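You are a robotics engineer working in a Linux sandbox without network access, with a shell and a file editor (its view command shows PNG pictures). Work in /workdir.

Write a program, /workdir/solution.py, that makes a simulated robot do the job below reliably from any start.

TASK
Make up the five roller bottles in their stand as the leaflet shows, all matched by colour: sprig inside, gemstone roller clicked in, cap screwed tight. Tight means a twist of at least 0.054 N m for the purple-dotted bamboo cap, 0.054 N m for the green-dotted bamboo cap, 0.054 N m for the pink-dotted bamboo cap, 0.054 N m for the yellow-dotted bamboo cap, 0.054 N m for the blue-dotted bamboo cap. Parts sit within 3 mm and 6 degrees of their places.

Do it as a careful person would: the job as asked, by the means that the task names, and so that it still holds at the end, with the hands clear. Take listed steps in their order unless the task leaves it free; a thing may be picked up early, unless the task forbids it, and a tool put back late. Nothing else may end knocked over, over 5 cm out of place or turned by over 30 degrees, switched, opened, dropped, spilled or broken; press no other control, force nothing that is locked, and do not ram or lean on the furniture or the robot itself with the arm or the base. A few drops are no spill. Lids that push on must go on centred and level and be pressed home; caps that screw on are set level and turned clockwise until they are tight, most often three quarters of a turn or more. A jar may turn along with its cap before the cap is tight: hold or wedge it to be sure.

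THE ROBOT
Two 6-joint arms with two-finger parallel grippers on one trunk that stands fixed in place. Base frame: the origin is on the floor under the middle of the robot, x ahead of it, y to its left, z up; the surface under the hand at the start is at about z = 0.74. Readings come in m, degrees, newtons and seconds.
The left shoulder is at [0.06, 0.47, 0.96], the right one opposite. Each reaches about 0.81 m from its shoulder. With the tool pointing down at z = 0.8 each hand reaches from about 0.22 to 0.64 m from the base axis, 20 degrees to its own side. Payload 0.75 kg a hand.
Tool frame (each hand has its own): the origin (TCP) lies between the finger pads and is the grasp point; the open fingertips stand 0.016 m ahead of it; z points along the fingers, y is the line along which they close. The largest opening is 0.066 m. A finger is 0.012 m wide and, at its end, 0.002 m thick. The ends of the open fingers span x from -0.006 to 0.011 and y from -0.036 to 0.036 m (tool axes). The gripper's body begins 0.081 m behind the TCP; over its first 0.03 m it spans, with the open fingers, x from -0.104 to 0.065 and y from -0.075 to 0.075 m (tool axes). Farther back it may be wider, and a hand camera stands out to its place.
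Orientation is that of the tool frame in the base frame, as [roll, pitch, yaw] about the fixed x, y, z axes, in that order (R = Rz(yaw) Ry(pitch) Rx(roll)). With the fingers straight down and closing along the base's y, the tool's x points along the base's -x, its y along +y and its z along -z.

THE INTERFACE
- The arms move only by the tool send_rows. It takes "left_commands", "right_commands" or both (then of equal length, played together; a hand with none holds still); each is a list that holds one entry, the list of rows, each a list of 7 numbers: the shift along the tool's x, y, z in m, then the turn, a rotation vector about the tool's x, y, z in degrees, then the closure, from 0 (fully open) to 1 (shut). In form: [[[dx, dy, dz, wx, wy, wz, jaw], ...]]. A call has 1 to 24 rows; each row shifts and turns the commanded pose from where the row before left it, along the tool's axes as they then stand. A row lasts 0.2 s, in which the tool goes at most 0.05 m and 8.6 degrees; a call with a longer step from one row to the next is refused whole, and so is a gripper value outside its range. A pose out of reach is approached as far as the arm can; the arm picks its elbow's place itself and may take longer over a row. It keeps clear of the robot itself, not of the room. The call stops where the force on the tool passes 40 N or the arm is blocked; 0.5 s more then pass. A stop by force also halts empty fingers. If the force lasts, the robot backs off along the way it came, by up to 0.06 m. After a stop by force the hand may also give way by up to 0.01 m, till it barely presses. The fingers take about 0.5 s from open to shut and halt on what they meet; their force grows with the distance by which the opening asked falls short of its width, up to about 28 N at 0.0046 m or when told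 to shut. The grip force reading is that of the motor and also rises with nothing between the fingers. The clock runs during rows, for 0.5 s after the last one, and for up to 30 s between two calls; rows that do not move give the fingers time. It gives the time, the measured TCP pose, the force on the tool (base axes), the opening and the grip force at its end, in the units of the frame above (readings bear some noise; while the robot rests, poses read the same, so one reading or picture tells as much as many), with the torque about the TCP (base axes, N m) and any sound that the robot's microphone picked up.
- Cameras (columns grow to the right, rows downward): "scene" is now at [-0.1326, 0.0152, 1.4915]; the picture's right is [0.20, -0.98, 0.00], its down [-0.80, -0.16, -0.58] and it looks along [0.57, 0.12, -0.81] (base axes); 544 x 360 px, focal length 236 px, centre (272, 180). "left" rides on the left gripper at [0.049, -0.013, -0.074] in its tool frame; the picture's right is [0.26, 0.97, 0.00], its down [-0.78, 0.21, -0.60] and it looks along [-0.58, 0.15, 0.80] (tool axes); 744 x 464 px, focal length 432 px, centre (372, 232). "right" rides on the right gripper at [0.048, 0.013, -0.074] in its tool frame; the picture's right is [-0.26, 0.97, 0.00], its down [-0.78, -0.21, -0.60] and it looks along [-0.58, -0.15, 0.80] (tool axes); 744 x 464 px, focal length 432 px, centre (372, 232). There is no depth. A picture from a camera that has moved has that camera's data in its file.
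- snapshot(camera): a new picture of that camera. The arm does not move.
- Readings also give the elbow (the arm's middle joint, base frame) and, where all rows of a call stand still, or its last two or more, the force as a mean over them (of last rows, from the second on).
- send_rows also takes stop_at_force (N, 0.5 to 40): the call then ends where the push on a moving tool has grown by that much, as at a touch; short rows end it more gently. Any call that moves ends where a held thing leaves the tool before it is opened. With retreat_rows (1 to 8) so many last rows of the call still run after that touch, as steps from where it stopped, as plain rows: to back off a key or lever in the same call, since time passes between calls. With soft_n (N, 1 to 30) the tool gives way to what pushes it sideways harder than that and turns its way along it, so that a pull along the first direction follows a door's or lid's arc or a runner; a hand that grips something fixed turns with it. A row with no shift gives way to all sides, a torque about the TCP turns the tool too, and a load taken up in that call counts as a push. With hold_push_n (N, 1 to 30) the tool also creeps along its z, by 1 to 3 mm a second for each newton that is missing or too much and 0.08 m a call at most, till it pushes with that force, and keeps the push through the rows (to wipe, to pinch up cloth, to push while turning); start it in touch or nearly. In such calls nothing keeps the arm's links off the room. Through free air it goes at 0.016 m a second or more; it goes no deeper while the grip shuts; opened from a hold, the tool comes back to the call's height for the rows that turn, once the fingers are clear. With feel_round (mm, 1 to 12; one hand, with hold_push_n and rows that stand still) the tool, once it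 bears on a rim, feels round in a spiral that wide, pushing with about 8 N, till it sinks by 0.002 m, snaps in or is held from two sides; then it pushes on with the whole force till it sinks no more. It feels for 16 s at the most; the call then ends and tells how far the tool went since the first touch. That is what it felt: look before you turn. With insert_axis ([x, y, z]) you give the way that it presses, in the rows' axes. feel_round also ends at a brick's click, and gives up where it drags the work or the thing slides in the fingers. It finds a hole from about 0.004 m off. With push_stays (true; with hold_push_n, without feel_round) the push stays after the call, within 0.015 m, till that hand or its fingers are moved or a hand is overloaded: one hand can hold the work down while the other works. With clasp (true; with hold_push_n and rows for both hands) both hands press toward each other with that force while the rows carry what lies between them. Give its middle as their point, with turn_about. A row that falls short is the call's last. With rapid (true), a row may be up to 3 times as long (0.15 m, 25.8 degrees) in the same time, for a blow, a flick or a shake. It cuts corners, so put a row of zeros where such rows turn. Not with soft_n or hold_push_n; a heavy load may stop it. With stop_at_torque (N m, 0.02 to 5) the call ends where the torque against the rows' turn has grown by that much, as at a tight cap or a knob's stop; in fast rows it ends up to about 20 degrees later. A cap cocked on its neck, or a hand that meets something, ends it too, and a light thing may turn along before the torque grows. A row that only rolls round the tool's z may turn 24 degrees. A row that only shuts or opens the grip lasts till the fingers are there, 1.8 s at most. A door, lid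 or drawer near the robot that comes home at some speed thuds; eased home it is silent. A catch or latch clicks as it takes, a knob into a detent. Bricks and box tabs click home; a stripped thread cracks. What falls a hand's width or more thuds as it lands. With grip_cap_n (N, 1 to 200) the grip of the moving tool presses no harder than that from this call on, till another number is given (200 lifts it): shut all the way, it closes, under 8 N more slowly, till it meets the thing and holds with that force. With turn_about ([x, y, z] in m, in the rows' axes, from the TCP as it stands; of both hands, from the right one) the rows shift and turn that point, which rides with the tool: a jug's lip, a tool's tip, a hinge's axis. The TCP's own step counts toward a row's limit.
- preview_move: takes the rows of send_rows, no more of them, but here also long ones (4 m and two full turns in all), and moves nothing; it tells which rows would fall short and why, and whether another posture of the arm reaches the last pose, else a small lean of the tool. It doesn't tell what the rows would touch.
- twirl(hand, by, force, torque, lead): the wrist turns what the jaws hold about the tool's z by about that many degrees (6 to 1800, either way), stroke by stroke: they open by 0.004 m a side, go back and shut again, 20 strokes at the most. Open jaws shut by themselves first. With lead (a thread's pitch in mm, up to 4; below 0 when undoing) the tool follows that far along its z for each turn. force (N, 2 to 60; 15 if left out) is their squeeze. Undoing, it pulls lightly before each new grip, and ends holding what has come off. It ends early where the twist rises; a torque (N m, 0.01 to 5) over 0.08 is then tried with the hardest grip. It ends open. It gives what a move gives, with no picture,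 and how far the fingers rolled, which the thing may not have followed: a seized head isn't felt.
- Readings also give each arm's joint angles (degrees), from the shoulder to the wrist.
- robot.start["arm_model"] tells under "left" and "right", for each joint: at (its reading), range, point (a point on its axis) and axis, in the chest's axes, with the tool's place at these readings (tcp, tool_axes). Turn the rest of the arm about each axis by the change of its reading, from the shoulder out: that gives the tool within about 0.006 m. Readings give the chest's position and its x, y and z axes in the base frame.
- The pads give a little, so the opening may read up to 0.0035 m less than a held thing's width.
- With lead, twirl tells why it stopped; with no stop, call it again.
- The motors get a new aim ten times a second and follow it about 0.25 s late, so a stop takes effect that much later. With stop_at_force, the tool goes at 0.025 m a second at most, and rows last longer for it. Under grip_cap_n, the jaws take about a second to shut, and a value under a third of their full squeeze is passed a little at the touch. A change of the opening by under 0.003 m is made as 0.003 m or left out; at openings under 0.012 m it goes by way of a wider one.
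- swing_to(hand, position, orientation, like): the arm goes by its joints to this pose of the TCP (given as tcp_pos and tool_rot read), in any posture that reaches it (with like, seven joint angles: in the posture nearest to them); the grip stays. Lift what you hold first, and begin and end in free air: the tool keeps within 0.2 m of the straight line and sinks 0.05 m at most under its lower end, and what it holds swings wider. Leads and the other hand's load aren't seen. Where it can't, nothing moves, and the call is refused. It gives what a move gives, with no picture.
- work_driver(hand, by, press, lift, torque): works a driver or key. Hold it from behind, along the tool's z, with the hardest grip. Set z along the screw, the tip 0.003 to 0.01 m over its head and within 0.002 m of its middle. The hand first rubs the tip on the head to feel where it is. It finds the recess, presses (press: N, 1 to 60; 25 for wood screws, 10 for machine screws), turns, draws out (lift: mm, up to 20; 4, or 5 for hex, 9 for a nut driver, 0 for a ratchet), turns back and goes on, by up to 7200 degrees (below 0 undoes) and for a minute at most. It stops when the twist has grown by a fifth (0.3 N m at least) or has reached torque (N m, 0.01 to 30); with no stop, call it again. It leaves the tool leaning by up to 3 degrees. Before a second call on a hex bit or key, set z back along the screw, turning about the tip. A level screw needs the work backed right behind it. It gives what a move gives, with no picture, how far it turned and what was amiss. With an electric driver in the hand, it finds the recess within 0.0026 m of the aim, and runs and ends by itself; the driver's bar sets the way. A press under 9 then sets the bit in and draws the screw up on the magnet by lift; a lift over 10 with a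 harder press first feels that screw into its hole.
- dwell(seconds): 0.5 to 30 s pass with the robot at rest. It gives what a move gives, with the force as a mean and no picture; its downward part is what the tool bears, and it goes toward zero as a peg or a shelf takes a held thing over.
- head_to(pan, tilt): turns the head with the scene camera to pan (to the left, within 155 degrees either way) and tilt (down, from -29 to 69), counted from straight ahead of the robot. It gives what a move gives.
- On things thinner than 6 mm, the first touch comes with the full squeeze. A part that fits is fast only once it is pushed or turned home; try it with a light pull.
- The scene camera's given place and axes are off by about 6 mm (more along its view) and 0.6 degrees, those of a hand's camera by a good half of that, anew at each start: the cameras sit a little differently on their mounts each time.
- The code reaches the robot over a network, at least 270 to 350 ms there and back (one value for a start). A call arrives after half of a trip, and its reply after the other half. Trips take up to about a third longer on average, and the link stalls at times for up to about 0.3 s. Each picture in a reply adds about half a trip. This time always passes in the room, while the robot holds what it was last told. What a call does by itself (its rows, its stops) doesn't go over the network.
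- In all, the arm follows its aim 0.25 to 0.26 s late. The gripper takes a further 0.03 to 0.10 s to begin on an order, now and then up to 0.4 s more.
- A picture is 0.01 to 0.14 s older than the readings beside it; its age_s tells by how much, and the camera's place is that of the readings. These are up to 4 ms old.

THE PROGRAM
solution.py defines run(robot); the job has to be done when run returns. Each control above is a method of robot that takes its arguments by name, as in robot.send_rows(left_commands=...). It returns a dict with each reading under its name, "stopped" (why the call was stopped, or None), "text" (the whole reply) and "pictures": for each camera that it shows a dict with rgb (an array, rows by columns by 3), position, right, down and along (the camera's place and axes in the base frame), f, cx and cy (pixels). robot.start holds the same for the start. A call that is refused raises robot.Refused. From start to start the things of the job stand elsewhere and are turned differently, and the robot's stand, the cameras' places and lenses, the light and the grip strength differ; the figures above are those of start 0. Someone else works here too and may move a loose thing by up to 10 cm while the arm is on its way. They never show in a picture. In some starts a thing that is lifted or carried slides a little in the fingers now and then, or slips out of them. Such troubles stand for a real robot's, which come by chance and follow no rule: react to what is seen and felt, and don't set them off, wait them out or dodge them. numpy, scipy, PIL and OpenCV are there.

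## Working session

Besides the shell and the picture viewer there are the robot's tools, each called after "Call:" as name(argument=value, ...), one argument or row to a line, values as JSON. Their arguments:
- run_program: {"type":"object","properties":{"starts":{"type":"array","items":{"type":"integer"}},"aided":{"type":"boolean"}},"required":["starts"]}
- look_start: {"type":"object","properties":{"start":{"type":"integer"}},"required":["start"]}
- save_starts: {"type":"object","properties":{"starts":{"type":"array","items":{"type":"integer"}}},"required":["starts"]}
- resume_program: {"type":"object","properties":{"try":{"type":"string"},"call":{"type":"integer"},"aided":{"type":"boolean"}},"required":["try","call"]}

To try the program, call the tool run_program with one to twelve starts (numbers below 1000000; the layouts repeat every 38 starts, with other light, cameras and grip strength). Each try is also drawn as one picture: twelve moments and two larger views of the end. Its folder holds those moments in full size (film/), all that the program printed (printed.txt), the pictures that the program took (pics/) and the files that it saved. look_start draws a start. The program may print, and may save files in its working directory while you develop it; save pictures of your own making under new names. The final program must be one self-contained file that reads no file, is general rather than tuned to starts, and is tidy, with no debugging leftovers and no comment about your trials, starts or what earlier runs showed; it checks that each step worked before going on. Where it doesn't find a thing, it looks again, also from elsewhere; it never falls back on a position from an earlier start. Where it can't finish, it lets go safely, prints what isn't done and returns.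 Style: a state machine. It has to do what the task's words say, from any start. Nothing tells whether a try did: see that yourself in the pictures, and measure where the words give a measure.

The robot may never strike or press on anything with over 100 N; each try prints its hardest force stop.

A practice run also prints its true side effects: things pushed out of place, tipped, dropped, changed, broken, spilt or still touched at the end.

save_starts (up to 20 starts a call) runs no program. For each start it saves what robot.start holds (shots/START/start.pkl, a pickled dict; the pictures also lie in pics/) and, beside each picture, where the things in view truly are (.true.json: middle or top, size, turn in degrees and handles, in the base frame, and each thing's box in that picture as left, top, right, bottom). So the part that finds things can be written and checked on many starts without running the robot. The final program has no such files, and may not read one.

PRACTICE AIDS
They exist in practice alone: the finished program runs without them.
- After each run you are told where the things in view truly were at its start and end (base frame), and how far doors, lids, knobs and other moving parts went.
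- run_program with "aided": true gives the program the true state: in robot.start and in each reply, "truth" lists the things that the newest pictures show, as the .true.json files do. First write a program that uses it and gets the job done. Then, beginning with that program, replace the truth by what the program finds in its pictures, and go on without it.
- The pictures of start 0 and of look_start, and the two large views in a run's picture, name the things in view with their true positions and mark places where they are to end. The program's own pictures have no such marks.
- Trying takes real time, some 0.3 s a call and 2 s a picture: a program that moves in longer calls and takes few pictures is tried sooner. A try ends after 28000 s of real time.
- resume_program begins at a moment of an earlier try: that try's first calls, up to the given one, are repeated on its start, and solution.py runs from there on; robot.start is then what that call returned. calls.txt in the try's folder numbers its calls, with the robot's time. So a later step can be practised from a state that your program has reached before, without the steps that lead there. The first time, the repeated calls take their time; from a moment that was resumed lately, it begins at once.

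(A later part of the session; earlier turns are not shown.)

```bash
cd /workdir && tail -1 runs/027_start1/log.txt && sed 's/  */ /g' runs/027_start1/log.txt | cut -c1-150 | sed -n '1,135p'
```

```text
END 4427 t=10574
0 CALIBRATE None t=0
 board [394.0 -34.0 749.0] 0.70
4 SURVEY None t=2
65 seen purple bottle [-12.4 307.4 44.0] [ 0. 0. 10.] m 0.51 err [0.6 0.4 -0.0] tilt 0
65 seen green bottle [109.7 277.9 44.0] [ 0. 0. 10.] m 0.51 err [0.7 -0.1 -0.0] tilt 0
65 seen pink bottle [137.7 163.7 44.0] [ 0. 0. 10.] m 0.71 err [0.7 -0.3 -0.0] tilt 0
65 seen yellow bottle [-20.5 153.8 44.0] [ 0. 0. 10.] m 0.54 err [0.5 -0.2 -0.0] tilt 0
65 seen blue bottle [109.5 234.3 44.0] [ 0. 0. 10.] m 0.70 err [0.5 0.3 -0.0] tilt 0
65 seen purple sprig [-74.8 244.2 31.0] [ 0. 0. 10.] m 0.68 err [0.2 0.2 -0.0] tilt 0
65 seen green sprig [-73.8 136.6 31.0] [ 0. 0. 10.] m 0.51 err [1.2 0.6 -0.0] tilt 0
65 seen pink sprig [-74.7 208.3 31.0] [ 0. 0. 10.] m 0.74 err [0.3 0.3 -0.0] tilt 0
65 seen yellow sprig [-74.8 280.1 31.0] [ 0. 0. 10.] m 0.72 err [0.2 0.1 -0.0] tilt 0
65 seen blue sprig [-75.3 172.0 31.0] [ 0. 0. 10.] m 0.63 err [-0.3 -0.0 -0.0] tilt 0
65 seen pink roller [-106.1 -99.5 7.2] [-9.6 2.8 -0.7] m 0.85 err [-0.1 0.5 0.2] tilt 94
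65 seen a roller [-83.6 -374.4 -1.8] [ 4.2 -9.1 -0.7] m 0.85 err [0.4 -0.4 0.2] tilt 94 (old) citrin
65 seen purple roller [178.9 -187.0 -1.8] [-7.1 -7. -0.7] m 0.75 err [-0.1 0.0 0.2] tilt 94
65 seen blue roller [98.0 -314.7 7.2] [-5.9 -8.1 -0.7] m 0.72 err [0.0 0.3 0.2] tilt 94 (old)
65 seen a roller [48.3 -304.4 7.2] [ 7.4 6.7 -0.7] m 0.70 err [0.3 0.6 0.2] tilt 94 jade r
65 seen a roller [-132.9 313.2 7.2] [ 1.5 9.9 -0.7] m 0.46 err [-26.9 413.2 0.2] tilt 94 rose q
65 seen a cap [134.6 -173.5 11.5] [ 6.9 -7.3 0. ] m 0.85 err [0.6 0.5 0.5] tilt 90 purple
65 seen a cap [58.9 -207.8 11.5] [ 9.6 -2.8 0. ] m 0.82 err [-0.1 0.2 -0.5] tilt 90 (old) yellow
65 seen green cap [67.6 -263.9 11.5] [-9.5 3.2 0. ] m 0.82 err [-0.4 1.1 -0.5] tilt 90
65 seen pink cap [-35.9 -264.4 11.5] [-7.4 -6.7 0. ] m 0.76 err [0.1 0.6 -0.5] tilt 90
65 seen a cap [8.8 -147.2 11.5] [-1.4 9.9 0. ] m 0.70 err [-0.2 0.8 -0.5] tilt 90 (old) blue-d
65 seen yellow cap [-79.8 276.0 33.0] [ 0. 0. 10.] m 0.00 err [-138.8 484.0 21.0] tilt 90 (old)
65 LOCATE blue bottle t=85
69 seen blue bottle [109.2 234.3 44.0] [ 0. 0. 10.] m 0.73 err [0.2 0.3 -0.0] tilt 0
69 PLAN blue bottle t=94
 plan ('1.0', 'l45/0+53 q3=76 q5=77', 'open 33.0', 'l45/0-57 q3=64 q5=22', '[45.1 -91.7 50.0]', True)
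69 PICK blue bottle t=95
73 seen blue bottle [110.1 235.0 44.0] [ 0. 0. 10.] m 0.66 err [1.1 1.0 -0.0] tilt 0
73 seen blue bottle [109.6 234.5 44.0] [ 0. 0. 10.] m 0.68 err [0.6 0.5 -0.0] tilt 0
78 grip w 22.1 f 17.2 miss [0.7 0.6 -0.8]
79 INSERT blue bottle t=105
83 held m 0.64 foot moved [-0.1 2.3 0.3] turn 2.3 err [1.0 2.0 0.4] tilt 0 prior err [0.1 1.3 0.2] tilt 0
 stand now [0.0 0.0 0.0] 0
94 lowered [0.0 0.0] z 28.1 [2.0 -4.4] [-0.6 1.2 5.2]
99 lowered [1.1 0.0] z 28.0 [5.0 -2.7] [ 0.5 -0.7 7.2]
109 lowered [0.6 1.0] z 30.7 [1.5 -0.5] [-2.8 3.9 0.7]
120 lowered [-0.5 1.0] z 29.4 [0.6 -1.7] [ 0.9 -0.9 0.5]
132 lowered [-1.1 0.0] z 28.0 [1.4 -2.9] [-3.9 6. 6.1]
142 lowered [-0.6 -1.0] z 30.2 [1.3 -1.5] [ 0. -1.7 0.1]
149 lowered [0.6 -1.0] z 28.1 [1.7 -2.4] [-2.8 5. 4.6]
159 lowered [2.2 0.0] z 27.9 [3.2 -1.2] [-0.1 -0.9 1.8]
171 lowered [1.6 1.6] z 28.0 [4.8 -2.0] [0.9 0.4 7. ]
181 lowered [0.0 2.2] z 26.4 [1.0 -0.2] [-1.3 2.6 5.3]
189 lowered [-1.6 1.6] z 26.5 [0.2 -0.2] [-0.1 0.5 4.4]
196 lowered [-2.2 0.0] z 29.3 [-2.5 -1.3] [ 0. -0.8 0. ]
204 lowered [-1.6 -1.6] z 28.1 [-0.5 -4.2] [-0.7 1.5 4.5]
213 lowered [-0.0 -2.2] z 30.5 [1.0 -3.4] [ 0.8 -1.7 0.5]
222 lowered [1.6 -1.6] z 28.2 [2.4 -4.7] [-1.2 2.5 5.3]
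223 TROUBLE it doesn't go in | w 22.1 [42.5 -89.0 94.1] [58.1 50.3 64.4 -2.6 23.3 -3.4]
223 RECOVER blue bottle t=272
223 SET_DOWN blue bottle t=272
227 held m 0.57 foot moved [8.5 11.8 -1.1] turn -6.3 err [5.6 9.4 -0.7] tilt 1 prior err [-0.1 1.5 0.7] tilt 1
234 LOCATE blue bottle t=290
237 seen blue bottle [107.5 242.9 44.0] [ 0. 0. 10.] m 0.04 err [6.5 22.9 -0.0] tilt 0
240 seen blue bottle [101.5 220.3 44.0] [ 0. 0. 10.] m 0.64 err [0.5 0.3 -0.0] tilt 0
240 PLAN blue bottle t=295
 plan ('1.0', 'l45/0+64 q3=65 q5=87', 'open 33.0', 'l45/0-57 q3=64 q5=22', '[45.1 -91.7 50.0]', True)
240 PICK blue bottle t=296
245 seen blue bottle [102.5 221.8 44.0] [ 0. 0. 10.] m 0.70 err [1.5 1.8 -0.0] tilt 0
245 seen blue bottle [101.9 220.5 44.0] [ 0. 0. 10.] m 0.67 err [0.9 0.5 -0.0] tilt 0
251 grip w 22.4 f 17.8 miss [-1.1 0.4 -0.4]
252 INSERT blue bottle t=306
256 held m 0.64 foot moved [0.4 0.8 0.3] turn 2.0 err [1.4 -0.3 -0.1] tilt 1 prior err [0.1 0.2 -0.3] tilt 1
 stand now [0.0 0.0 0.0] 0
266 lowered [0.0 0.0] z 29.0 [1.3 -1.2] [-0.4 -0.7 0.6]
276 lowered [1.1 0.0] z 27.7 [5.3 -1.1] [-0.4 1.7 3.9]
284 lowered [0.6 1.0] z 27.1 [1.9 -0.8] [-1. 0.8 4. ]
294 lowered [-0.5 1.0] z 29.0 [0.9 -0.9] [ 0.8 -1.1 0.7]
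305 lowered [-1.1 0.0] z 27.3 [-0.4 -0.9] [0.9 1.7 6.2]
311 lowered [-0.6 -1.0] z 27.5 [1.9 -3.3] [ 0.3 -0.7 5.5]
316 lowered [0.6 -1.0] z 27.3 [1.7 -1.8] [-0.9 1.1 5.1]
328 lowered [2.2 0.0] z 28.1 [3.4 -3.1] [-1.2 0.5 3.5]
332 lowered [1.6 1.6] z 32.1 [4.2 -1.5] [ 0.5 -1.7 -0.1]
339 lowered [0.0 2.2] z 32.7 [2.2 -0.4] [0.3 0.3 0.3]
352 lowered [-1.6 1.6] z 6.2 [-1.7 1.3] [-3.2 4.9 1.2]
356 VERIFY blue bottle t=419
361 stand [38.6 1.7] -0.7 2 ('[38.0 1.0 14.0]', -1.0)
361 seen blue bottle [42.5 -91.2 50.0] [ 0. 0. 10.] m 0.60 err [1.5 -0.2 -0.0] tilt 0
361 LOCATE yellow bottle t=424
365 seen yellow bottle [-20.3 153.5 44.0] [ 0. 0. 10.] m 0.58 err [0.7 -0.5 -0.0] tilt 0
365 PLAN yellow bottle t=428
 plan ('0.3', 'l25/0-167 q3=79 q5=80', 'open 33.0', 'l25/0-55 q3=53 q5=51', '[43.0 -44.4 50.0]', True)
365 PICK yellow bottle t=429
368 seen yellow bottle [-21.3 154.1 44.0] [ 0. 0. 10.] m 0.56 err [-0.3 0.1 -0.0] tilt 0
368 seen yellow bottle [-20.8 153.8 44.0] [ 0. 0. 10.] m 0.52 err [0.2 -0.2 -0.0] tilt 0
373 grip w 22.4 f 18.2 miss [0.0 1.3 -0.9]
374 INSERT yellow bottle t=439
378 held m 0.56 foot moved [1.4 -1.7 -2.2] turn 0.5 err [2.1 -2.2 -2.0] tilt 1 prior err [0.5 -0.3 0.1] tilt 1
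 stand now [0.0 0.0 0.0] 0
390 lowered [0.0 0.0] z 24.7 [3.3 -2.7] [0.1 0.4 1.3]
396 lowered [1.1 0.0] z 30.2 [2.2 -1.3] [ 1.3 -2.8 -0.1]
403 lowered [0.6 1.0] z 25.6 [4.3 1.4] [ 3. -3. 5.6]
413 lowered [-0.5 1.0] z 10.8 [0.3 0.4] [ 0.6 -0.6 0.9]
417 VERIFY yellow bottle t=488
421 stand [38.7 1.7] -0.8 3 ('[38.0 1.0 14.0]', -1.0)
421 seen yellow bottle [44.4 -44.4 50.0] [ 0. 0. 10.] m 0.48 err [1.4 0.6 -0.0] tilt 0
421 LOCATE pink bottle t=492
425 seen pink bottle [137.4 163.9 44.0] [ 0. 0. 10.] m 0.74 err [0.4 -0.1 -0.0] tilt 0
425 PLAN pink bottle t=497
 plan ('0.0', 'l25/0-34 q3=85 q5=35', 'open 33.0', 'l25/0-52 q3=69 q5=43', '[43.7 1.6 50.0]', True)
425 PICK pink bottle t=497
428 seen pink bottle [137.3 164.1 44.0] [ 0. 0. 10.] m 0.78 err [0.3 0.1 -0.0] tilt 0
428 seen pink bottle [137.3 164.1 44.0] [ 0. 0. 10.] m 0.75 err [0.3 0.1 -0.0] tilt 0
432 grip w 22.4 f 17.7 miss [0.8 -0.7 0.8]
433 INSERT pink bottle t=505
436 held m 0.63 foot moved [1.3 -0.9 -1.1] turn 0.3 err [1.3 -1.5 -1.4] tilt 0 prior err [-0.2 -0.4 -0.3] tilt 0
 stand now [-0.4 -0.4 0.0] 1
444 lowered [0.0 0.0] z 5.5 [0.8 -0.6] [ 0. -1. 0.1]
448 VERIFY pink bottle t=525
453 stand [38.3 1.6] -0.8 4 ('[38.0 1.0 14.0]', -1.0)
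453 seen pink bottle [44.6 0.8 50.0] [ 0. 0. 10.] m 0.67 err [1.6 -0.2 -0.0] tilt 0
453 LOCATE green bottle t=529
456 seen green bottle [109.4 278.4 44.0] [ 0. 0. 10.] m 0.37 err [0.4 0.4 -0.0] tilt 0
456 PLAN green bottle t=531
 plan ('0.0', 'l25/0-25 q3=108 q5=24', 'open 33.0', 'l25/0-49 q3=82 q5=37', '[44.0 47.5 50.0]', True)
456 PICK green bottle t=531
459 seen green bottle [109.7 278.2 44.0] [ 0. 0. 10.] m 0.61 err [0.7 0.2 -0.0] tilt 0
459 seen green bottle [109.6 278.2 44.0] [ 0. 0. 10.] m 0.52 err [0.6 0.2 -0.0] tilt 0
463 grip w 22.4 f 19.4 miss [1.1 0.1 1.0]
464 INSERT green bottle t=540
467 held m 0.55 foot moved [2.2 -2.5 -0.9] turn -1.2 err [2.2 -1.8 -0.6] tilt 1 prior err [0.6 0.1 0.3] tilt 1
 stand now [-0.1 -0.6 0.0] 2
482 lowered [0.0 0.0] z 6.7 [0.6 -0.2] [ 0.8 -2.2 -0.3]
486 VERIFY green bottle t=570
491 stand [38.4 1.8] -0.8 3 ('[38.0 2.0 14.0]', -1.0)
491 seen green bottle [44.1 48.3 50.0] [ 0. 0. 10.] m 0.43 err [1.1 0.3 -0.0] tilt 0
491 LOCATE purple bottle t=574
494 seen purple bottle [-12.7 307.3 44.0] [ 0. 0. 10.] m 0.66 err [0.3 0.3 -0.0] tilt 0
494 PLAN purple bottle t=577
 plan ('0.0', 'l25/0-149 q3=105 q5=69', 'open 33.0', 'l25/0-46 q3=92 q5=32', '[44.7 93.7 50.0]', True)
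494 PICK purple bottle t=577
499 seen purple bottle [-13.1 306.9 44.0] [ 0. 0. 10.] m 0.75 err [-0.1 -0.1 -0.0] tilt 0
```

```bash
cd /workdir && sed 's/  */ /g' runs/027_start1/log.txt | cut -c1-150 | awk '/LOCATE .* sprig/{f=1} /SCREW/{exit} f' | grep -v "PLAN\|PICK\| stand \|LOCATE\|VERIFY\|stand now" | awk '/sprig/&&/INSERT/{n++} {print}' | sed -n '1,22p;48,125p'
```

```text
537 seen pink sprig [-71.1 209.9 31.0] [ 0. 0. 10.] m 0.67 err [3.9 1.9 -0.0] tilt 0
540 seen pink sprig [-74.6 208.3 31.0] [ 0. 0. 10.] m 0.72 err [0.4 0.3 -0.0] tilt 0
 plan ('0.0', 'l25/0-167 q3=101 q5=69', 'open 16.0', 'l25/0-52 q3=68 q5=49', '[44.5 1.5 91.0]', True)
544 seen pink sprig [-76.7 207.8 31.0] [ 0. 0. 10.] m 0.85 err [-1.7 -0.2 -0.0] tilt 0
544 seen pink sprig [-75.3 208.1 31.0] [ 0. 0. 10.] m 0.74 err [-0.3 0.1 -0.0] tilt 0
555 grip w 5.1 f 6.7 miss [0.8 -0.3 -0.1]
556 INSERT pink sprig t=649
560 held m 0.82 foot moved [-2.3 2.9 2.9] turn 7.8 err [1.4 -0.9 3.0] tilt 0 prior err [1.1 -0.4 0.4] tilt 0
 bottle now [0.0 0.0 0.0] m 0.00 err [1.5 0.5 -0.0] tilt 0
571 lowered [0.0 0.0] z 59.5 [-1.9 -1.1] [-2.6 2.6 0.4]
578 seen pink bottle [44.4 1.3 50.0] [ 0. 0. 10.] m 0.63 err [1.4 0.3 -0.0] tilt 0
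581 seen green sprig [-69.1 139.5 31.0] [ 0. 0. 10.] m 0.57 err [5.9 3.5 -0.0] tilt 0
584 seen green sprig [-75.0 136.5 31.0] [ 0. 0. 10.] m 0.65 err [-0.0 0.5 -0.0] tilt 0
 plan ('0.0', 'r25/0+68 q3=61 q5=41', 'open 16.0', 'r25/0+54 q3=67 q5=45', '[43.9 48.6 91.0]', True)
588 seen green sprig [-73.2 139.7 31.0] [ 0. 0. 10.] m 0.62 err [1.8 3.7 -0.0] tilt 0
588 seen green sprig [-73.9 137.7 31.0] [ 0. 0. 10.] m 0.61 err [1.1 1.7 -0.0] tilt 0
601 grip w 5.4 f 7.2 miss [-0.6 0.1 -0.2]
602 INSERT green sprig t=709
605 held m 0.59 foot moved [-1.5 -1.6 3.5] turn 6.8 err [1.7 2.9 3.2] tilt 2 prior err [1.1 1.5 -0.1] tilt 2
 bottle now [0.0 0.0 0.0] m 0.00 err [1.9 0.6 -0.0] tilt 0
622 lowered [0.0 0.0] z 57.3 [-2.1 -1.6] [-1.8 -2.6 0.1]
629 seen green bottle [44.2 48.2 50.0] [ 0. 0. 10.] m 0.41 err [1.2 0.2 -0.0] tilt 0
727 seen blue sprig [-74.6 172.1 31.0] [ 0. 0. 10.] m 0.69 err [0.4 0.1 -0.0] tilt 0
734 grip w 5.1 f 6.7 miss [-0.4 0.6 1.8]
735 INSERT blue sprig t=883
739 held m 0.65 foot moved [0.9 -0.7 3.6] turn 1.8 err [0.6 0.1 3.4] tilt 3 prior err [-1.0 1.5 -0.2] tilt 3
 bottle now [0.0 0.0 0.0] m 0.00 err [0.9 0.1 -0.0] tilt 0
754 lowered [0.0 0.0] z 60.3 [0.4 0.2] [0.9 0.7 0.2]
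761 seen blue bottle [42.3 -90.7 50.0] [ 0. 0. 10.] m 0.58 err [1.3 0.3 -0.0] tilt 0
764 seen yellow roller [-83.8 -374.4 -1.8] [ 4.2 -9. -0.7] m 0.84 err [0.2 -0.4 0.2] tilt 94
767 seen green roller [48.5 -304.3 7.2] [ 7.4 6.7 -0.7] m 0.71 err [0.5 0.7 0.2] tilt 94
772 seen pink roller [-106.0 -99.4 7.2] [-9.6 2.8 -0.7] m 0.85 err [0.0 0.6 0.2] tilt 94
 plan ('4.7', 'r105/1+0 q3=103 q5=46', 'open 23.6', 'r105/1+0 q3=62 q5=72', '[-80.0 0.0 7.2]', False)
775 seen pink roller [-106.1 -99.6 7.2] [-9.6 2.8 -0.7] m 0.91 err [-0.1 0.4 0.2] tilt 94
775 seen pink roller [-106.0 -99.5 7.2] [-9.6 2.8 -0.7] m 0.88 err [-0.0 0.5 0.2] tilt 94
780 grip w 13.3 f 33.1 miss [-0.8 -0.2 -0.1]
781 SET_DOWN pink roller t=930
785 held m 0.69 foot moved [-0.3 -0.2 0.9] turn -3.3 err [0.8 0.9 0.7] tilt 94 prior err [1.1 1.0 0.5] tilt 94
795 seen pink roller [-82.1 3.4 7.2] [ -0.3 -10. -0.7] m 0.89 err [-0.1 0.4 0.2] tilt 94
798 seen pink roller [-82.3 3.5 7.2] [ -0.4 -10. -0.7] m 0.87 err [-0.3 0.5 0.2] tilt 94
 plan ('4.3', 'r90/1+0 q3=80 q5=50', 'open 23.6', 'r90/1+0 q3=81 q5=49', '[-80.0 0.0 7.2]', False)
801 seen pink roller [-82.0 3.4 7.2] [ -0.2 -10. -0.7] m 0.87 err [-0.0 0.4 0.2] tilt 94
801 seen pink roller [-82.1 3.4 7.2] [ -0.3 -10. -0.7] m 0.87 err [-0.1 0.4 0.2] tilt 94
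815 grip w 13.3 f 32.9 miss [0.3 0.4 0.0]
816 SET_DOWN pink roller t=964
820 held m 0.79 foot moved [-0.3 0.0 0.9] turn -3.2 err [0.5 0.4 0.1] tilt 94 prior err [0.8 0.3 -0.2] tilt 94
833 seen pink roller [-81.1 0.9 7.2] [ -0.4 -10. -0.7] m 0.84 err [-0.1 -0.1 0.2] tilt 94
 plan ('1.6', 'r48/1+0 q3=114 q5=-28', 'open 23.6', 'r48/1-19 q3=61 q5=72', '[44.4 1.0 97.0]', True)
838 seen pink roller [-81.2 1.3 7.2] [ -0.1 -10. -0.7] m 0.81 err [-0.2 0.3 0.2] tilt 94
838 seen pink roller [-81.1 1.0 7.2] [ -0.5 -10. -0.7] m 0.84 err [-0.1 -0.0 0.2] tilt 94
844 grip w 12.9 f 32.6 miss [0.6 1.1 -0.1]
845 INSERT pink roller t=990
850 held m 0.60 foot moved [0.4 -0.1 0.2] turn -0.0 err [0.3 0.3 0.2] tilt 1 prior err [-0.1 0.4 -0.0] tilt 1
 bottle now [0.0 0.0 0.0] m 0.00 err [1.4 0.0 -0.0] tilt 0
856 lowered [0.0 0.0] z 88.1 [1.4 0.5] [-0.2 0.5 4.3]
856 PRESS pink roller t=1007
857 press 4 [44.8 2.1 87.9] [-0.8 -0.1 6.9]
858 press 8 [43.4 1.7 87.6] [0.7 1.2 9.9]
859 press 11 [42.3 1.7 87.3] [ 0.6 1.5 13.2]
860 TEXT heard: snap
860 press 14 [42.0 1.3 86.6] [ 1. -0.1 15. ]
867 seen pink bottle [44.2 1.4 50.0] [ 0. 0. 10.] m 0.63 err [1.2 0.4 -0.0] tilt 0
867 seen pink roller [44.2 1.5 96.7] [ 0. 0. 10.] m 0.65 err [1.2 0.5 -0.3] tilt 0
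872 seen green roller [48.1 -304.4 7.2] [ 7.4 6.7 -0.7] m 0.73 err [0.1 0.6 0.2] tilt 94
 plan ('4.0', 'r90/0+0 q3=106 q5=44', 'open 23.6', 'r90/0+0 q3=122 q5=29', '[10.0 -280.0 7.2]', False)
875 seen green roller [48.3 -304.3 7.2] [ 7.3 6.8 -0.7] m 0.70 err [0.3 0.7 0.2] tilt 94
875 seen green roller [48.3 -304.3 7.2] [ 7.3 6.8 -0.7] m 0.72 err [0.3 0.7 0.2] tilt 94
879 grip w 13.3 f 32.8 miss [-0.1 -0.8 0.1]
880 SET_DOWN green roller t=1043
885 held m 0.69 foot moved [0.5 0.0 1.1] turn 4.7 err [0.6 0.7 0.1] tilt 93 prior err [-0.0 0.6 -0.1] tilt 93
895 seen green roller [10.5 -278.5 7.2] [-6.1 -7.9 -0.7] m 0.81 err [-0.5 -0.5 0.2] tilt 94
 plan ('0.2', 'r38/1+0 q3=147 q5=-58', 'open 23.6', 'r38/1+66 q3=84 q5=22', '[44.5 48.1 97.0]', True)
900 seen green roller [10.7 -278.3 7.2] [-6. -7.9 -0.7] m 0.72 err [-0.3 -0.3 0.2] tilt 94
900 seen green roller [10.4 -278.4 7.2] [-5.8 -8.1 -0.7] m 0.76 err [-0.6 -0.4 0.2] tilt 94
908 grip w 12.9 f 32.7 miss [0.7 -0.3 -0.5]
909 INSERT green roller t=1069
914 held m 0.65 foot moved [0.4 -0.3 -0.0] turn -0.1 err [0.5 0.3 0.4] tilt 1 prior err [0.1 0.5 0.4] tilt 1
 bottle now [0.0 0.0 0.0] m 0.00 err [1.5 0.1 -0.0] tilt 0
921 lowered [0.0 0.0] z 88.3 [0.4 1.4] [-2.5 -3.4 4.4]
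921 PRESS green roller t=1087
922 press 4 [45.7 49.8 87.8] [1.1 0.8 7.2]
923 press 8 [45.4 49.4 87.5] [-0.7 -1.1 10.2]
924 press 11 [45.3 49.4 87.3] [ 0.6 0.6 12.3]
925 TEXT heard: snap
925 press 14 [44.5 48.4 86.1] [ 1. 0.3 15.6]
933 seen green bottle [45.1 48.9 50.0] [ 0. 0. 10.] m 0.41 err [1.1 0.9 -0.0] tilt 0
933 seen green roller [45.1 49.0 96.5] [ 0. 0. 10.] m 0.58 err [1.1 1.0 -0.5] tilt 0
938 seen purple roller [179.0 -186.8 -1.8] [-7.2 -6.9 -0.7] m 0.85 err [0.0 0.2 0.2] tilt 94
 plan ('7.3', 'rE90/0+0 q3=65 q5=57', 'open 32.0', 'rE90/0+0 q3=121 q5=30', '[10.0 -280.0 7.2]', False)
944 seen purple roller [178.8 -186.8 -1.8] [-7.2 -6.9 -0.7] m 0.82 err [-0.2 0.2 0.2] tilt 94
944 seen purple roller [178.9 -186.8 -1.8] [-7.2 -6.9 -0.7] m 0.84 err [-0.1 0.2 0.2] tilt 94
948 grip w 20.7 f 33.6 miss [-0.5 -1.1 -0.2]
949 SET_DOWN purple roller t=1128
953 held m 0.46 foot moved [0.5 -0.8 -0.5] turn -0.0 err [-0.3 0.7 -0.8] tilt 94 prior err [-0.8 1.5 -0.3] tilt 94
964 seen purple roller [10.0 -280.4 7.2] [-5.8 -8.1 -0.7] m 0.87 err [0.0 0.6 0.2] tilt 94
 plan ('0.2', 'r38/1+0 q3=146 q5=-57', 'open 23.6', 'r38/1+69 q3=71 q5=28', '[44.3 94.3 97.0]', True)
969 seen purple roller [10.7 -279.6 7.2] [-5.8 -8.1 -0.7] m 0.77 err [0.7 1.4 0.2] tilt 94
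969 seen purple roller [10.3 -280.2 7.2] [-5.7 -8.2 -0.7] m 0.80 err [0.3 0.8 0.2] tilt 94
974 grip w 12.9 f 32.8 miss [-0.5 0.6 -0.0]
975 INSERT purple roller t=1152
```

```bash
cd /workdir && sed 's/  */ /g' runs/027_start1/log.txt | cut -c1-150 | grep -v " STOP\|PLAN\|PICK\| stand \|LOCATE\|VERIFY\|stand now" | awk '/INSERT .* cap/{f=1} f' | sed -n '1,64p'
```

```text
1232 INSERT green cap t=1500
1237 held m 0.83 foot moved [-0.3 -0.3 -0.0] turn -0.9 err [0.1 -0.1 0.7] tilt 0 prior err [0.3 0.1 0.7] tilt 0
 bottle now [-2.9 1.3 0.0] m 0.11 err [1.2 -0.1 -0.0] tilt 0
1241 lowered [0.0 0.0] z 105.3 [3.2 3.1] [-0.5 -0.2 3.1]
1258 lowered [1.1 0.0] z 87.5 [1.4 0.7] [-2.8 -4.1 4. ]
1258 PRESS green cap t=1544
1259 press 3 [46.6 49.7 87.7] [0.6 0.9 1.7]
1260 press 6 [46.4 49.7 87.5] [1.2 1.7 6. ]
1269 seen green bottle [45.4 49.0 50.0] [ 0. 0. 10.] m 0.42 err [1.4 -0.0 -0.0] tilt 0
1269 seen green cap [45.4 49.0 101.6] [ 0. 0. 10.] m 0.61 err [1.4 0.0 -0.4] tilt 0
1269 SCREW green cap t=1565
 stroke left (26, 0, 21, array([ 59.3, 51.9, 49.8, -29. , 82.6, 91.2]), array([ 41.7, 51.8, 49.8, 24. , 82.5, -96.5]))
1291 turned 161 False [45.1 47.9 101.5] [-3.4 1.8 13.2] Mz 0.04 cap [45.0 48.0 100.0] 62 bottle -54 tilt 1 rel 244
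1301 turned 160 False [45.5 48.7 100.7] [-3.8 3.1 14.4] Mz 0.04 cap [45.0 48.0 99.0] -98 bottle -58 tilt 1 rel 40
1311 turned 161 False [45.0 47.8 100.7] [-3.9 2.4 15. ] Mz 0.05 cap [45.0 47.0 98.0] 99 bottle -62 tilt 0 rel 199
1321 turned 160 False [44.1 48.1 101.8] [-4.5 1.5 9.5] Mz 0.10 cap [44.0 48.0 97.0] -58 bottle -160 tilt 1 rel 258
1334 turned 161 False [46.0 49.5 101.6] [-2.9 2.4 12.3] Mz 0.15 cap [45.0 49.0 97.0] 151 bottle 54 tilt 0 rel 263
1343 turned 160 False [45.9 50.0 100.4] [-1.8 1.5 12. ] Mz 0.08 cap [45.0 49.0 97.0] 2 bottle -96 tilt 0 rel 262
1353 turned 160 False [46.3 49.0 99.8] [-3.6 1.2 11.2] Mz 0.12 cap [45.0 48.0 97.0] -148 bottle 121 tilt 1 rel 269
1366 turned 160 False [45.1 49.0 100.5] [-2.4 2. 12.9] Mz 0.14 cap [45.0 49.0 97.0] 64 bottle -27 tilt 0 rel 269
1376 turned 161 False [45.5 48.7 100.7] [-4. 1.5 12.9] Mz 0.12 cap [45.0 49.0 97.0] -87 bottle -178 tilt 0 rel 269
1387 seen green bottle [45.8 48.9 50.0] [ 0. 0. 10.] m 0.48 err [0.8 -0.1 -0.0] tilt 0
1387 TROUBLE the cap isn't tight | w 66.0 [-51.3 46.1 127.7] [ 67.9 32. 83.5 -31.2 61. 63.4]
1387 RECOVER green cap t=2023
1390 SCREW green cap t=2026
 stroke left (26, 0, 21, array([ 59.3, 51.9, 49.7, -29. , 82.6, 91.2]), array([ 41.8, 51.8, 49.7, 24. , 82.5, -96.5]))
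1407 turned 161 False [46.5 49.2 101.0] [-4.2 1.6 12.7] Mz 0.10 cap [46.0 49.0 97.0] 122 bottle 32 tilt 1 rel 270
1416 turned 160 False [45.5 50.5 98.8] [-2.7 0.7 12.9] Mz 0.11 cap [44.0 49.0 97.0] -27 bottle -118 tilt 1 rel 269
1429 turned 161 False [44.9 49.9 101.6] [-3. 1. 11.9] Mz 0.10 cap [44.0 49.0 97.0] -178 bottle 91 tilt 1 rel 269
1439 turned 148 True [47.1 49.0 101.2] [ 2.1 -2.3 5.7] Mz -0.03 cap [46.0 48.0 98.0] 43 bottle -47 tilt 1 rel 270
1450 turned 123 True [46.5 48.4 101.8] [1. 0.2 4. ] Mz -0.01 cap [46.0 48.0 98.0] -79 bottle -170 tilt 1 rel 269
1460 seen green bottle [46.4 48.8 50.0] [ 0. 0. 10.] m 0.45 err [1.4 -0.2 -0.0] tilt 0
1460 seen green cap [46.4 48.8 96.6] [ 0. 0. 10.] m 0.61 err [1.4 -0.2 -0.4] tilt 0
1464 seen purple cap [134.9 -173.3 11.5] [ 7.1 -7.1 0. ] m 0.91 err [-0.1 0.7 0.5] tilt 91
 plan ('4.0', 'r90/1+0 q3=71 q5=58', 'open 33.0', 'r90/1+0 q3=91 q5=48', '[100.0 -245.0 11.5]', False)
1468 seen purple cap [135.0 -173.9 11.5] [ 7. -7.2 0. ] m 0.87 err [0.0 0.1 0.5] tilt 91
1468 seen purple cap [135.0 -173.7 11.5] [ 7. -7.1 0. ] m 0.85 err [-0.0 0.3 0.5] tilt 91
1472 grip w 21.8 f 33.6 miss [1.1 1.0 0.0]
1473 SET_DOWN purple cap t=2336
1477 held m 0.82 foot moved [-0.3 0.0 0.8] turn -2.6 err [-0.3 0.6 0.7] tilt 91 prior err [-0.0 0.6 0.5] tilt 91
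1487 seen purple cap [99.7 -246.6 11.5] [-8.9 -4.5 0. ] m 0.84 err [-0.3 0.4 0.5] tilt 90
 plan ('0.1', 'r38/1+0 q3=132 q5=-38', 'open 33.0', 'r38/1+21 q3=58 q5=46', '[46.1 94.7 102.0]', True)
1492 seen purple cap [100.1 -246.5 11.5] [-8.9 -4.5 0. ] m 0.90 err [0.1 0.5 0.5] tilt 90
1492 seen purple cap [99.9 -246.5 11.5] [-8.8 -4.7 0. ] m 0.87 err [-0.1 0.5 0.5] tilt 90
1506 grip w 22.1 f 32.3 miss [-2.0 0.4 -0.3]
1507 INSERT purple cap t=2375
1510 TROUBLE the arm didn't get where it was sent | w 22.1 [141.3 -241.7 240.0] [ 22.6 3.1 117.1 -135.5 -9.6 95.4]
1510 RECOVER purple cap t=2384
1510 SET_DOWN purple cap t=2384
1512 held m 0.86 foot moved [-0.1 0.1 -0.2] turn 0.2 err [0.3 0.7 -0.2] tilt 90 prior err [0.4 0.6 -0.1] tilt 90
1523 seen purple cap [100.0 -246.9 11.5] [-8.9 -4.6 0. ] m 0.87 err [0.0 0.1 -0.5] tilt 90
1526 seen purple cap [100.0 -246.8 11.5] [-8.8 -4.7 0. ] m 0.85 err [0.0 0.2 -0.5] tilt 90
 plan ('0.1', 'r38/1+0 q3=132 q5=-38', 'open 33.0', 'r38/1+21 q3=58 q5=46', '[46.1 94.7 102.0]', True)
1532 seen purple cap [101.0 -246.8 11.5] [-8.9 -4.5 0. ] m 0.91 err [1.0 0.2 -0.5] tilt 90
1532 seen purple cap [100.4 -246.8 11.5] [-8.8 -4.7 0. ] m 0.87 err [0.4 0.2 -0.5] tilt 90
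1544 grip w 21.8 f 33.0 miss [-0.8 0.7 -1.1]
1545 INSERT purple cap t=2432
1550 held m 0.85 foot moved [-0.5 -0.4 -0.0] turn -1.2 err [-0.1 0.2 1.2] tilt 1 prior err [0.1 0.4 1.2] tilt 1
 bottle now [-0.7 0.6 0.0] m 0.01 err [1.1 -0.3 -0.0] tilt 0
1557 lowered [0.0 0.0] z 111.7 [-0.1 0.4] [-0.3 -2.6 0. ]
1572 lowered [1.1 0.0] z 87.8 [2.6 2.2] [0.5 0.6 6.3]
1572 PRESS purple cap t=2491
1573 press 3 [48.8 96.8 87.8] [0.6 1.6 5.1]
1574 press 6 [48.7 96.6 87.7] [0.7 1.1 6.7]
```

```bash
cd /workdir && for s in 1 5; do sed 's/  */ /g' runs/027_start$s/log.txt | cut -c1-130 | grep "TROUBLE the arm\|TEXT" | grep -v "snap" | head -12; done;  sed 's/  */ /g' runs/027_start5/log.txt | cut -c1-130 | grep -n "purple bottle\|SURVEY\| stand \[" | head -24
```

```text
715 TEXT heard: thud
1024 TROUBLE the arm didn't get where it was sent | w 12.9 [269.2 -177.4 344.8] [ 25.1 19.6 85.3 -105.2 -1.4 -7.4]
1510 TROUBLE the arm didn't get where it was sent | w 22.1 [141.3 -241.7 240.0] [ 22.6 3.1 117.1 -135.5 -9.6 95.4]
2679 TROUBLE the arm didn't get where it was sent | w 22.1 [91.8 -248.2 197.6] [ 26.4 0.1 128.1 22.8 -0.2 -20.3]
2716 TROUBLE the arm didn't get where it was sent | w 22.1 [91.1 -248.1 197.8] [ 26.8 -0. 128.4 -15.8 -0.8 17.4]
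3:4 SURVEY None t=3
4:64 seen purple bottle [53.4 286.3 44.0] [ 0. 0. 10.] m 0.65 err [0.4 0.3 -0.0] tilt 0
40:119 stand [39.5 0.7] -0.2 3 ('[40.0 0.0 14.0]', 0.0)
75:303 SURVEY yellow bottle t=378
76:363 seen purple bottle [53.6 286.3 44.0] [ 0. 0. 10.] m 0.65 err [0.6 0.3 -0.0] tilt 0
110:401 stand [40.2 -0.0] -0.0 4 ('[40.0 0.0 14.0]', 0.0)
167:623 stand [40.1 -0.1] -0.1 3 ('[40.0 0.0 14.0]', 0.0)
169:623 LOCATE purple bottle t=793
170:626 seen purple bottle [53.6 286.6 44.0] [ 0. 0. 10.] m 0.64 err [0.6 0.6 -0.0] tilt 0
171:626 PLAN purple bottle t=795
173:626 PICK purple bottle t=795
174:629 seen purple bottle [53.2 287.2 44.0] [ 0. 0. 10.] m 0.73 err [0.2 1.2 -0.0] tilt 0
175:629 seen purple bottle [53.3 286.8 44.0] [ 0. 0. 10.] m 0.66 err [0.3 0.8 -0.0] tilt 0
177:637 INSERT purple bottle t=807
191:744 VERIFY purple bottle t=934
192:747 stand [40.6 0.0] -0.1 2 ('[40.0 0.0 14.0]', 0.0)
193:747 seen purple bottle [54.9 81.4 50.0] [ 0. 0. 10.] m 0.04 err [0.9 -2.6 11.0] tilt 90
194:747 SURVEY purple bottle t=937
195:808 seen purple bottle [71.7 75.8 44.0] [ 0. 0. 10.] m 0.00 err [17.7 -8.2 5.0] tilt 90
228:851 stand [40.7 -0.2] -0.0 5 ('[40.0 0.0 14.0]', 0.0)
230:851 SURVEY yellow bottle t=1082
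231:910 seen purple bottle [66.2 68.1 44.0] [ 0. 0. 10.] m 0.00 err [12.2 -15.9 5.0] tilt 90
249:910 SURVEY yellow bottle t=1164
250:970 seen purple bottle [67.9 72.0 44.0] [ 0. 0. 10.] m 0.00 err [13.9 -12.0 5.0] tilt 90
```

```bash
cd /workdir; ls; wc -l src/*.py; cat b.sh; cat src/a_kin.py
```

```text
b.sh
cal.pkl
deck.pkl
dev.py
kin0.py
mock.py
mont.py
pics
runs
shots
solution.py
src
start0
stats_.py
t1.py
t10.py
t11.py
t12.py
t13.py
t14.py
t15.py
t16.py
t17.py
t2.py
t20.py
t21.py
t22.py
t23.py
t24.py
t25.py
t26.py
t27.py
t3.py
t4.py
t5.py
t6.py
t7.py
t8.py
t9.py
two.sh
v
    94 src/a_kin.py
   234 src/b_board.py
   224 src/c_arm.py
    32 src/d_shape.py
   429 src/e_see.py
   325 src/f_plan.py
   155 src/g_move.py
   390 src/h_job.py
    48 src/x1.py
    24 src/x10.py
    11 src/x11.py
    28 src/x12.py
    18 src/x13.py
    26 src/x14.py
    26 src/x15.py
    16 src/x16.py
    67 src/x2.py
    46 src/x3.py
    36 src/x4.py
    20 src/x5.py
    24 src/x6.py
    21 src/x7.py
    16 src/x8.py
    23 src/x9.py
   110 src/x_rig.py
    83 src/y_dev.py
  2526 total
#!/bin/bash
# dev build: b.sh [checkpoint]
cd /workdir; cat src/[a-h]_*.py src/y_dev.py > solution.py; if [ -n "$1" ]; then echo "RESUME='$1'" >> solution.py; else echo "RESUME=None" >> solution.py; fi
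[ -n "$2" ] && cat $2 >> solution.py
python -m pyflakes solution.py 2>/dev/null | grep -v "redefinition\|unused" ; python -c "compile(open('solution.py').read(),'s','exec')"
import collections
import enum
import itertools

import numpy as np
import cv2
from scipy.optimize import minimize
from scipy.spatial.transform import Rotation

UP = np.array([0.0, 0.0, 1.0])
SHOULDER = {"left": np.array([0.06, 0.47, 0.96]), "right": np.array([0.06, -0.47, 0.96])}
MIRROR = {"left": -1.0, "right": 1.0}
UPPER, FORE, HAND = np.hypot(0.0595, 0.3), 0.3, 0.1998
BEND = np.degrees(np.arctan2(0.0595, 0.3))
LOW = np.array([-175.0, -104.0, 2.0, -175.0, -105.0, -175.0])
HIGH = np.array([175.0, 70.0, 178.0, 175.0, 126.0, 175.0])


def unit(v):
    v = np.asarray(v, float)
    return v / (np.linalg.norm(v) + 1e-12)


def turn(axis, degrees):
    return Rotation.from_rotvec(unit(axis) * np.radians(degrees)).as_matrix()


def rot_y(degrees):
    c, s = np.cos(np.radians(degrees)), np.sin(np.radians(degrees))
    return np.array([[c, 0, s], [0, 1, 0], [-s, 0, c]])


def rot_z(degrees):
    c, s = np.cos(np.radians(degrees)), np.sin(np.radians(degrees))
    return np.array([[c, -s, 0], [s, c, 0], [0, 0, 1]])


def rotvec(R):
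    return Rotation.from_matrix(R).as_rotvec(degrees=True)


def from_rotvec(w):
    return Rotation.from_rotvec(w, degrees=True).as_matrix()


def pose(R, p):
    T = np.eye(4)
    T[:3, :3], T[:3, 3] = R, p
    return T


def inverse(T):
    return pose(T[:3, :3].T, -T[:3, :3].T @ T[:3, 3])


def apply(T, p):
    return np.asarray(p) @ T[:3, :3].T + T[:3, 3]


def forward(side, q):
    s = MIRROR[side]
    R1 = rot_z(s * q[0])
    elbow = SHOULDER[side] + R1 @ rot_y(q[1]) @ [0.0595, 0, 0.3]
    R3 = R1 @ rot_y(q[1] + q[2])
    wrist = elbow + R3[:, 2] * FORE
    R = R3 @ rot_z(s * q[3]) @ rot_y(q[4]) @ rot_z(s * q[5])
    return pose(R, wrist + R[:, 2] * HAND)


def joints_for(side, T):
    """Both wrist postures (elbow up) for a tool pose; empty if it is out of reach."""
    s = MIRROR[side]
    w = T[:3, 3] - T[:3, 2] * HAND - SHOULDER[side]
    d = np.linalg.norm(w)
    c = (d * d - UPPER ** 2 - FORE ** 2) / (2 * UPPER * FORE)
    if abs(c) > 1:
        return []
    knee = np.arccos(c)
    q1 = np.degrees(np.arctan2(w[1], w[0]))
    lean = np.arctan2(np.hypot(w[0], w[1]), w[2]) - np.arctan2(FORE * np.sin(knee), UPPER + FORE * c)
    q2, q3 = np.degrees(lean) - BEND, np.degrees(knee) + BEND
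    M = (rot_z(q1) @ rot_y(q2 + q3)).T @ T[:3, :3]
    out = []
    for flip in (1, -1):
        q5 = flip * np.degrees(np.arccos(np.clip(M[2, 2], -1, 1)))
        q4 = np.degrees(np.arctan2(flip * M[1, 2], flip * M[0, 2]))
        q6 = np.degrees(np.arctan2(flip * M[2, 1], -flip * M[2, 0]))
        out.append(np.array([s * q1, q2, q3, s * q4, q5, s * q6]))
    return out


def tool_axes(heading, lean, roll=0.0):
    """Fingers leaning `lean` degrees from straight down toward `heading`; roll 0 has the camera underneath."""
    return rot_z(heading) @ rot_y(180 - lean) @ rot_z(roll)
```

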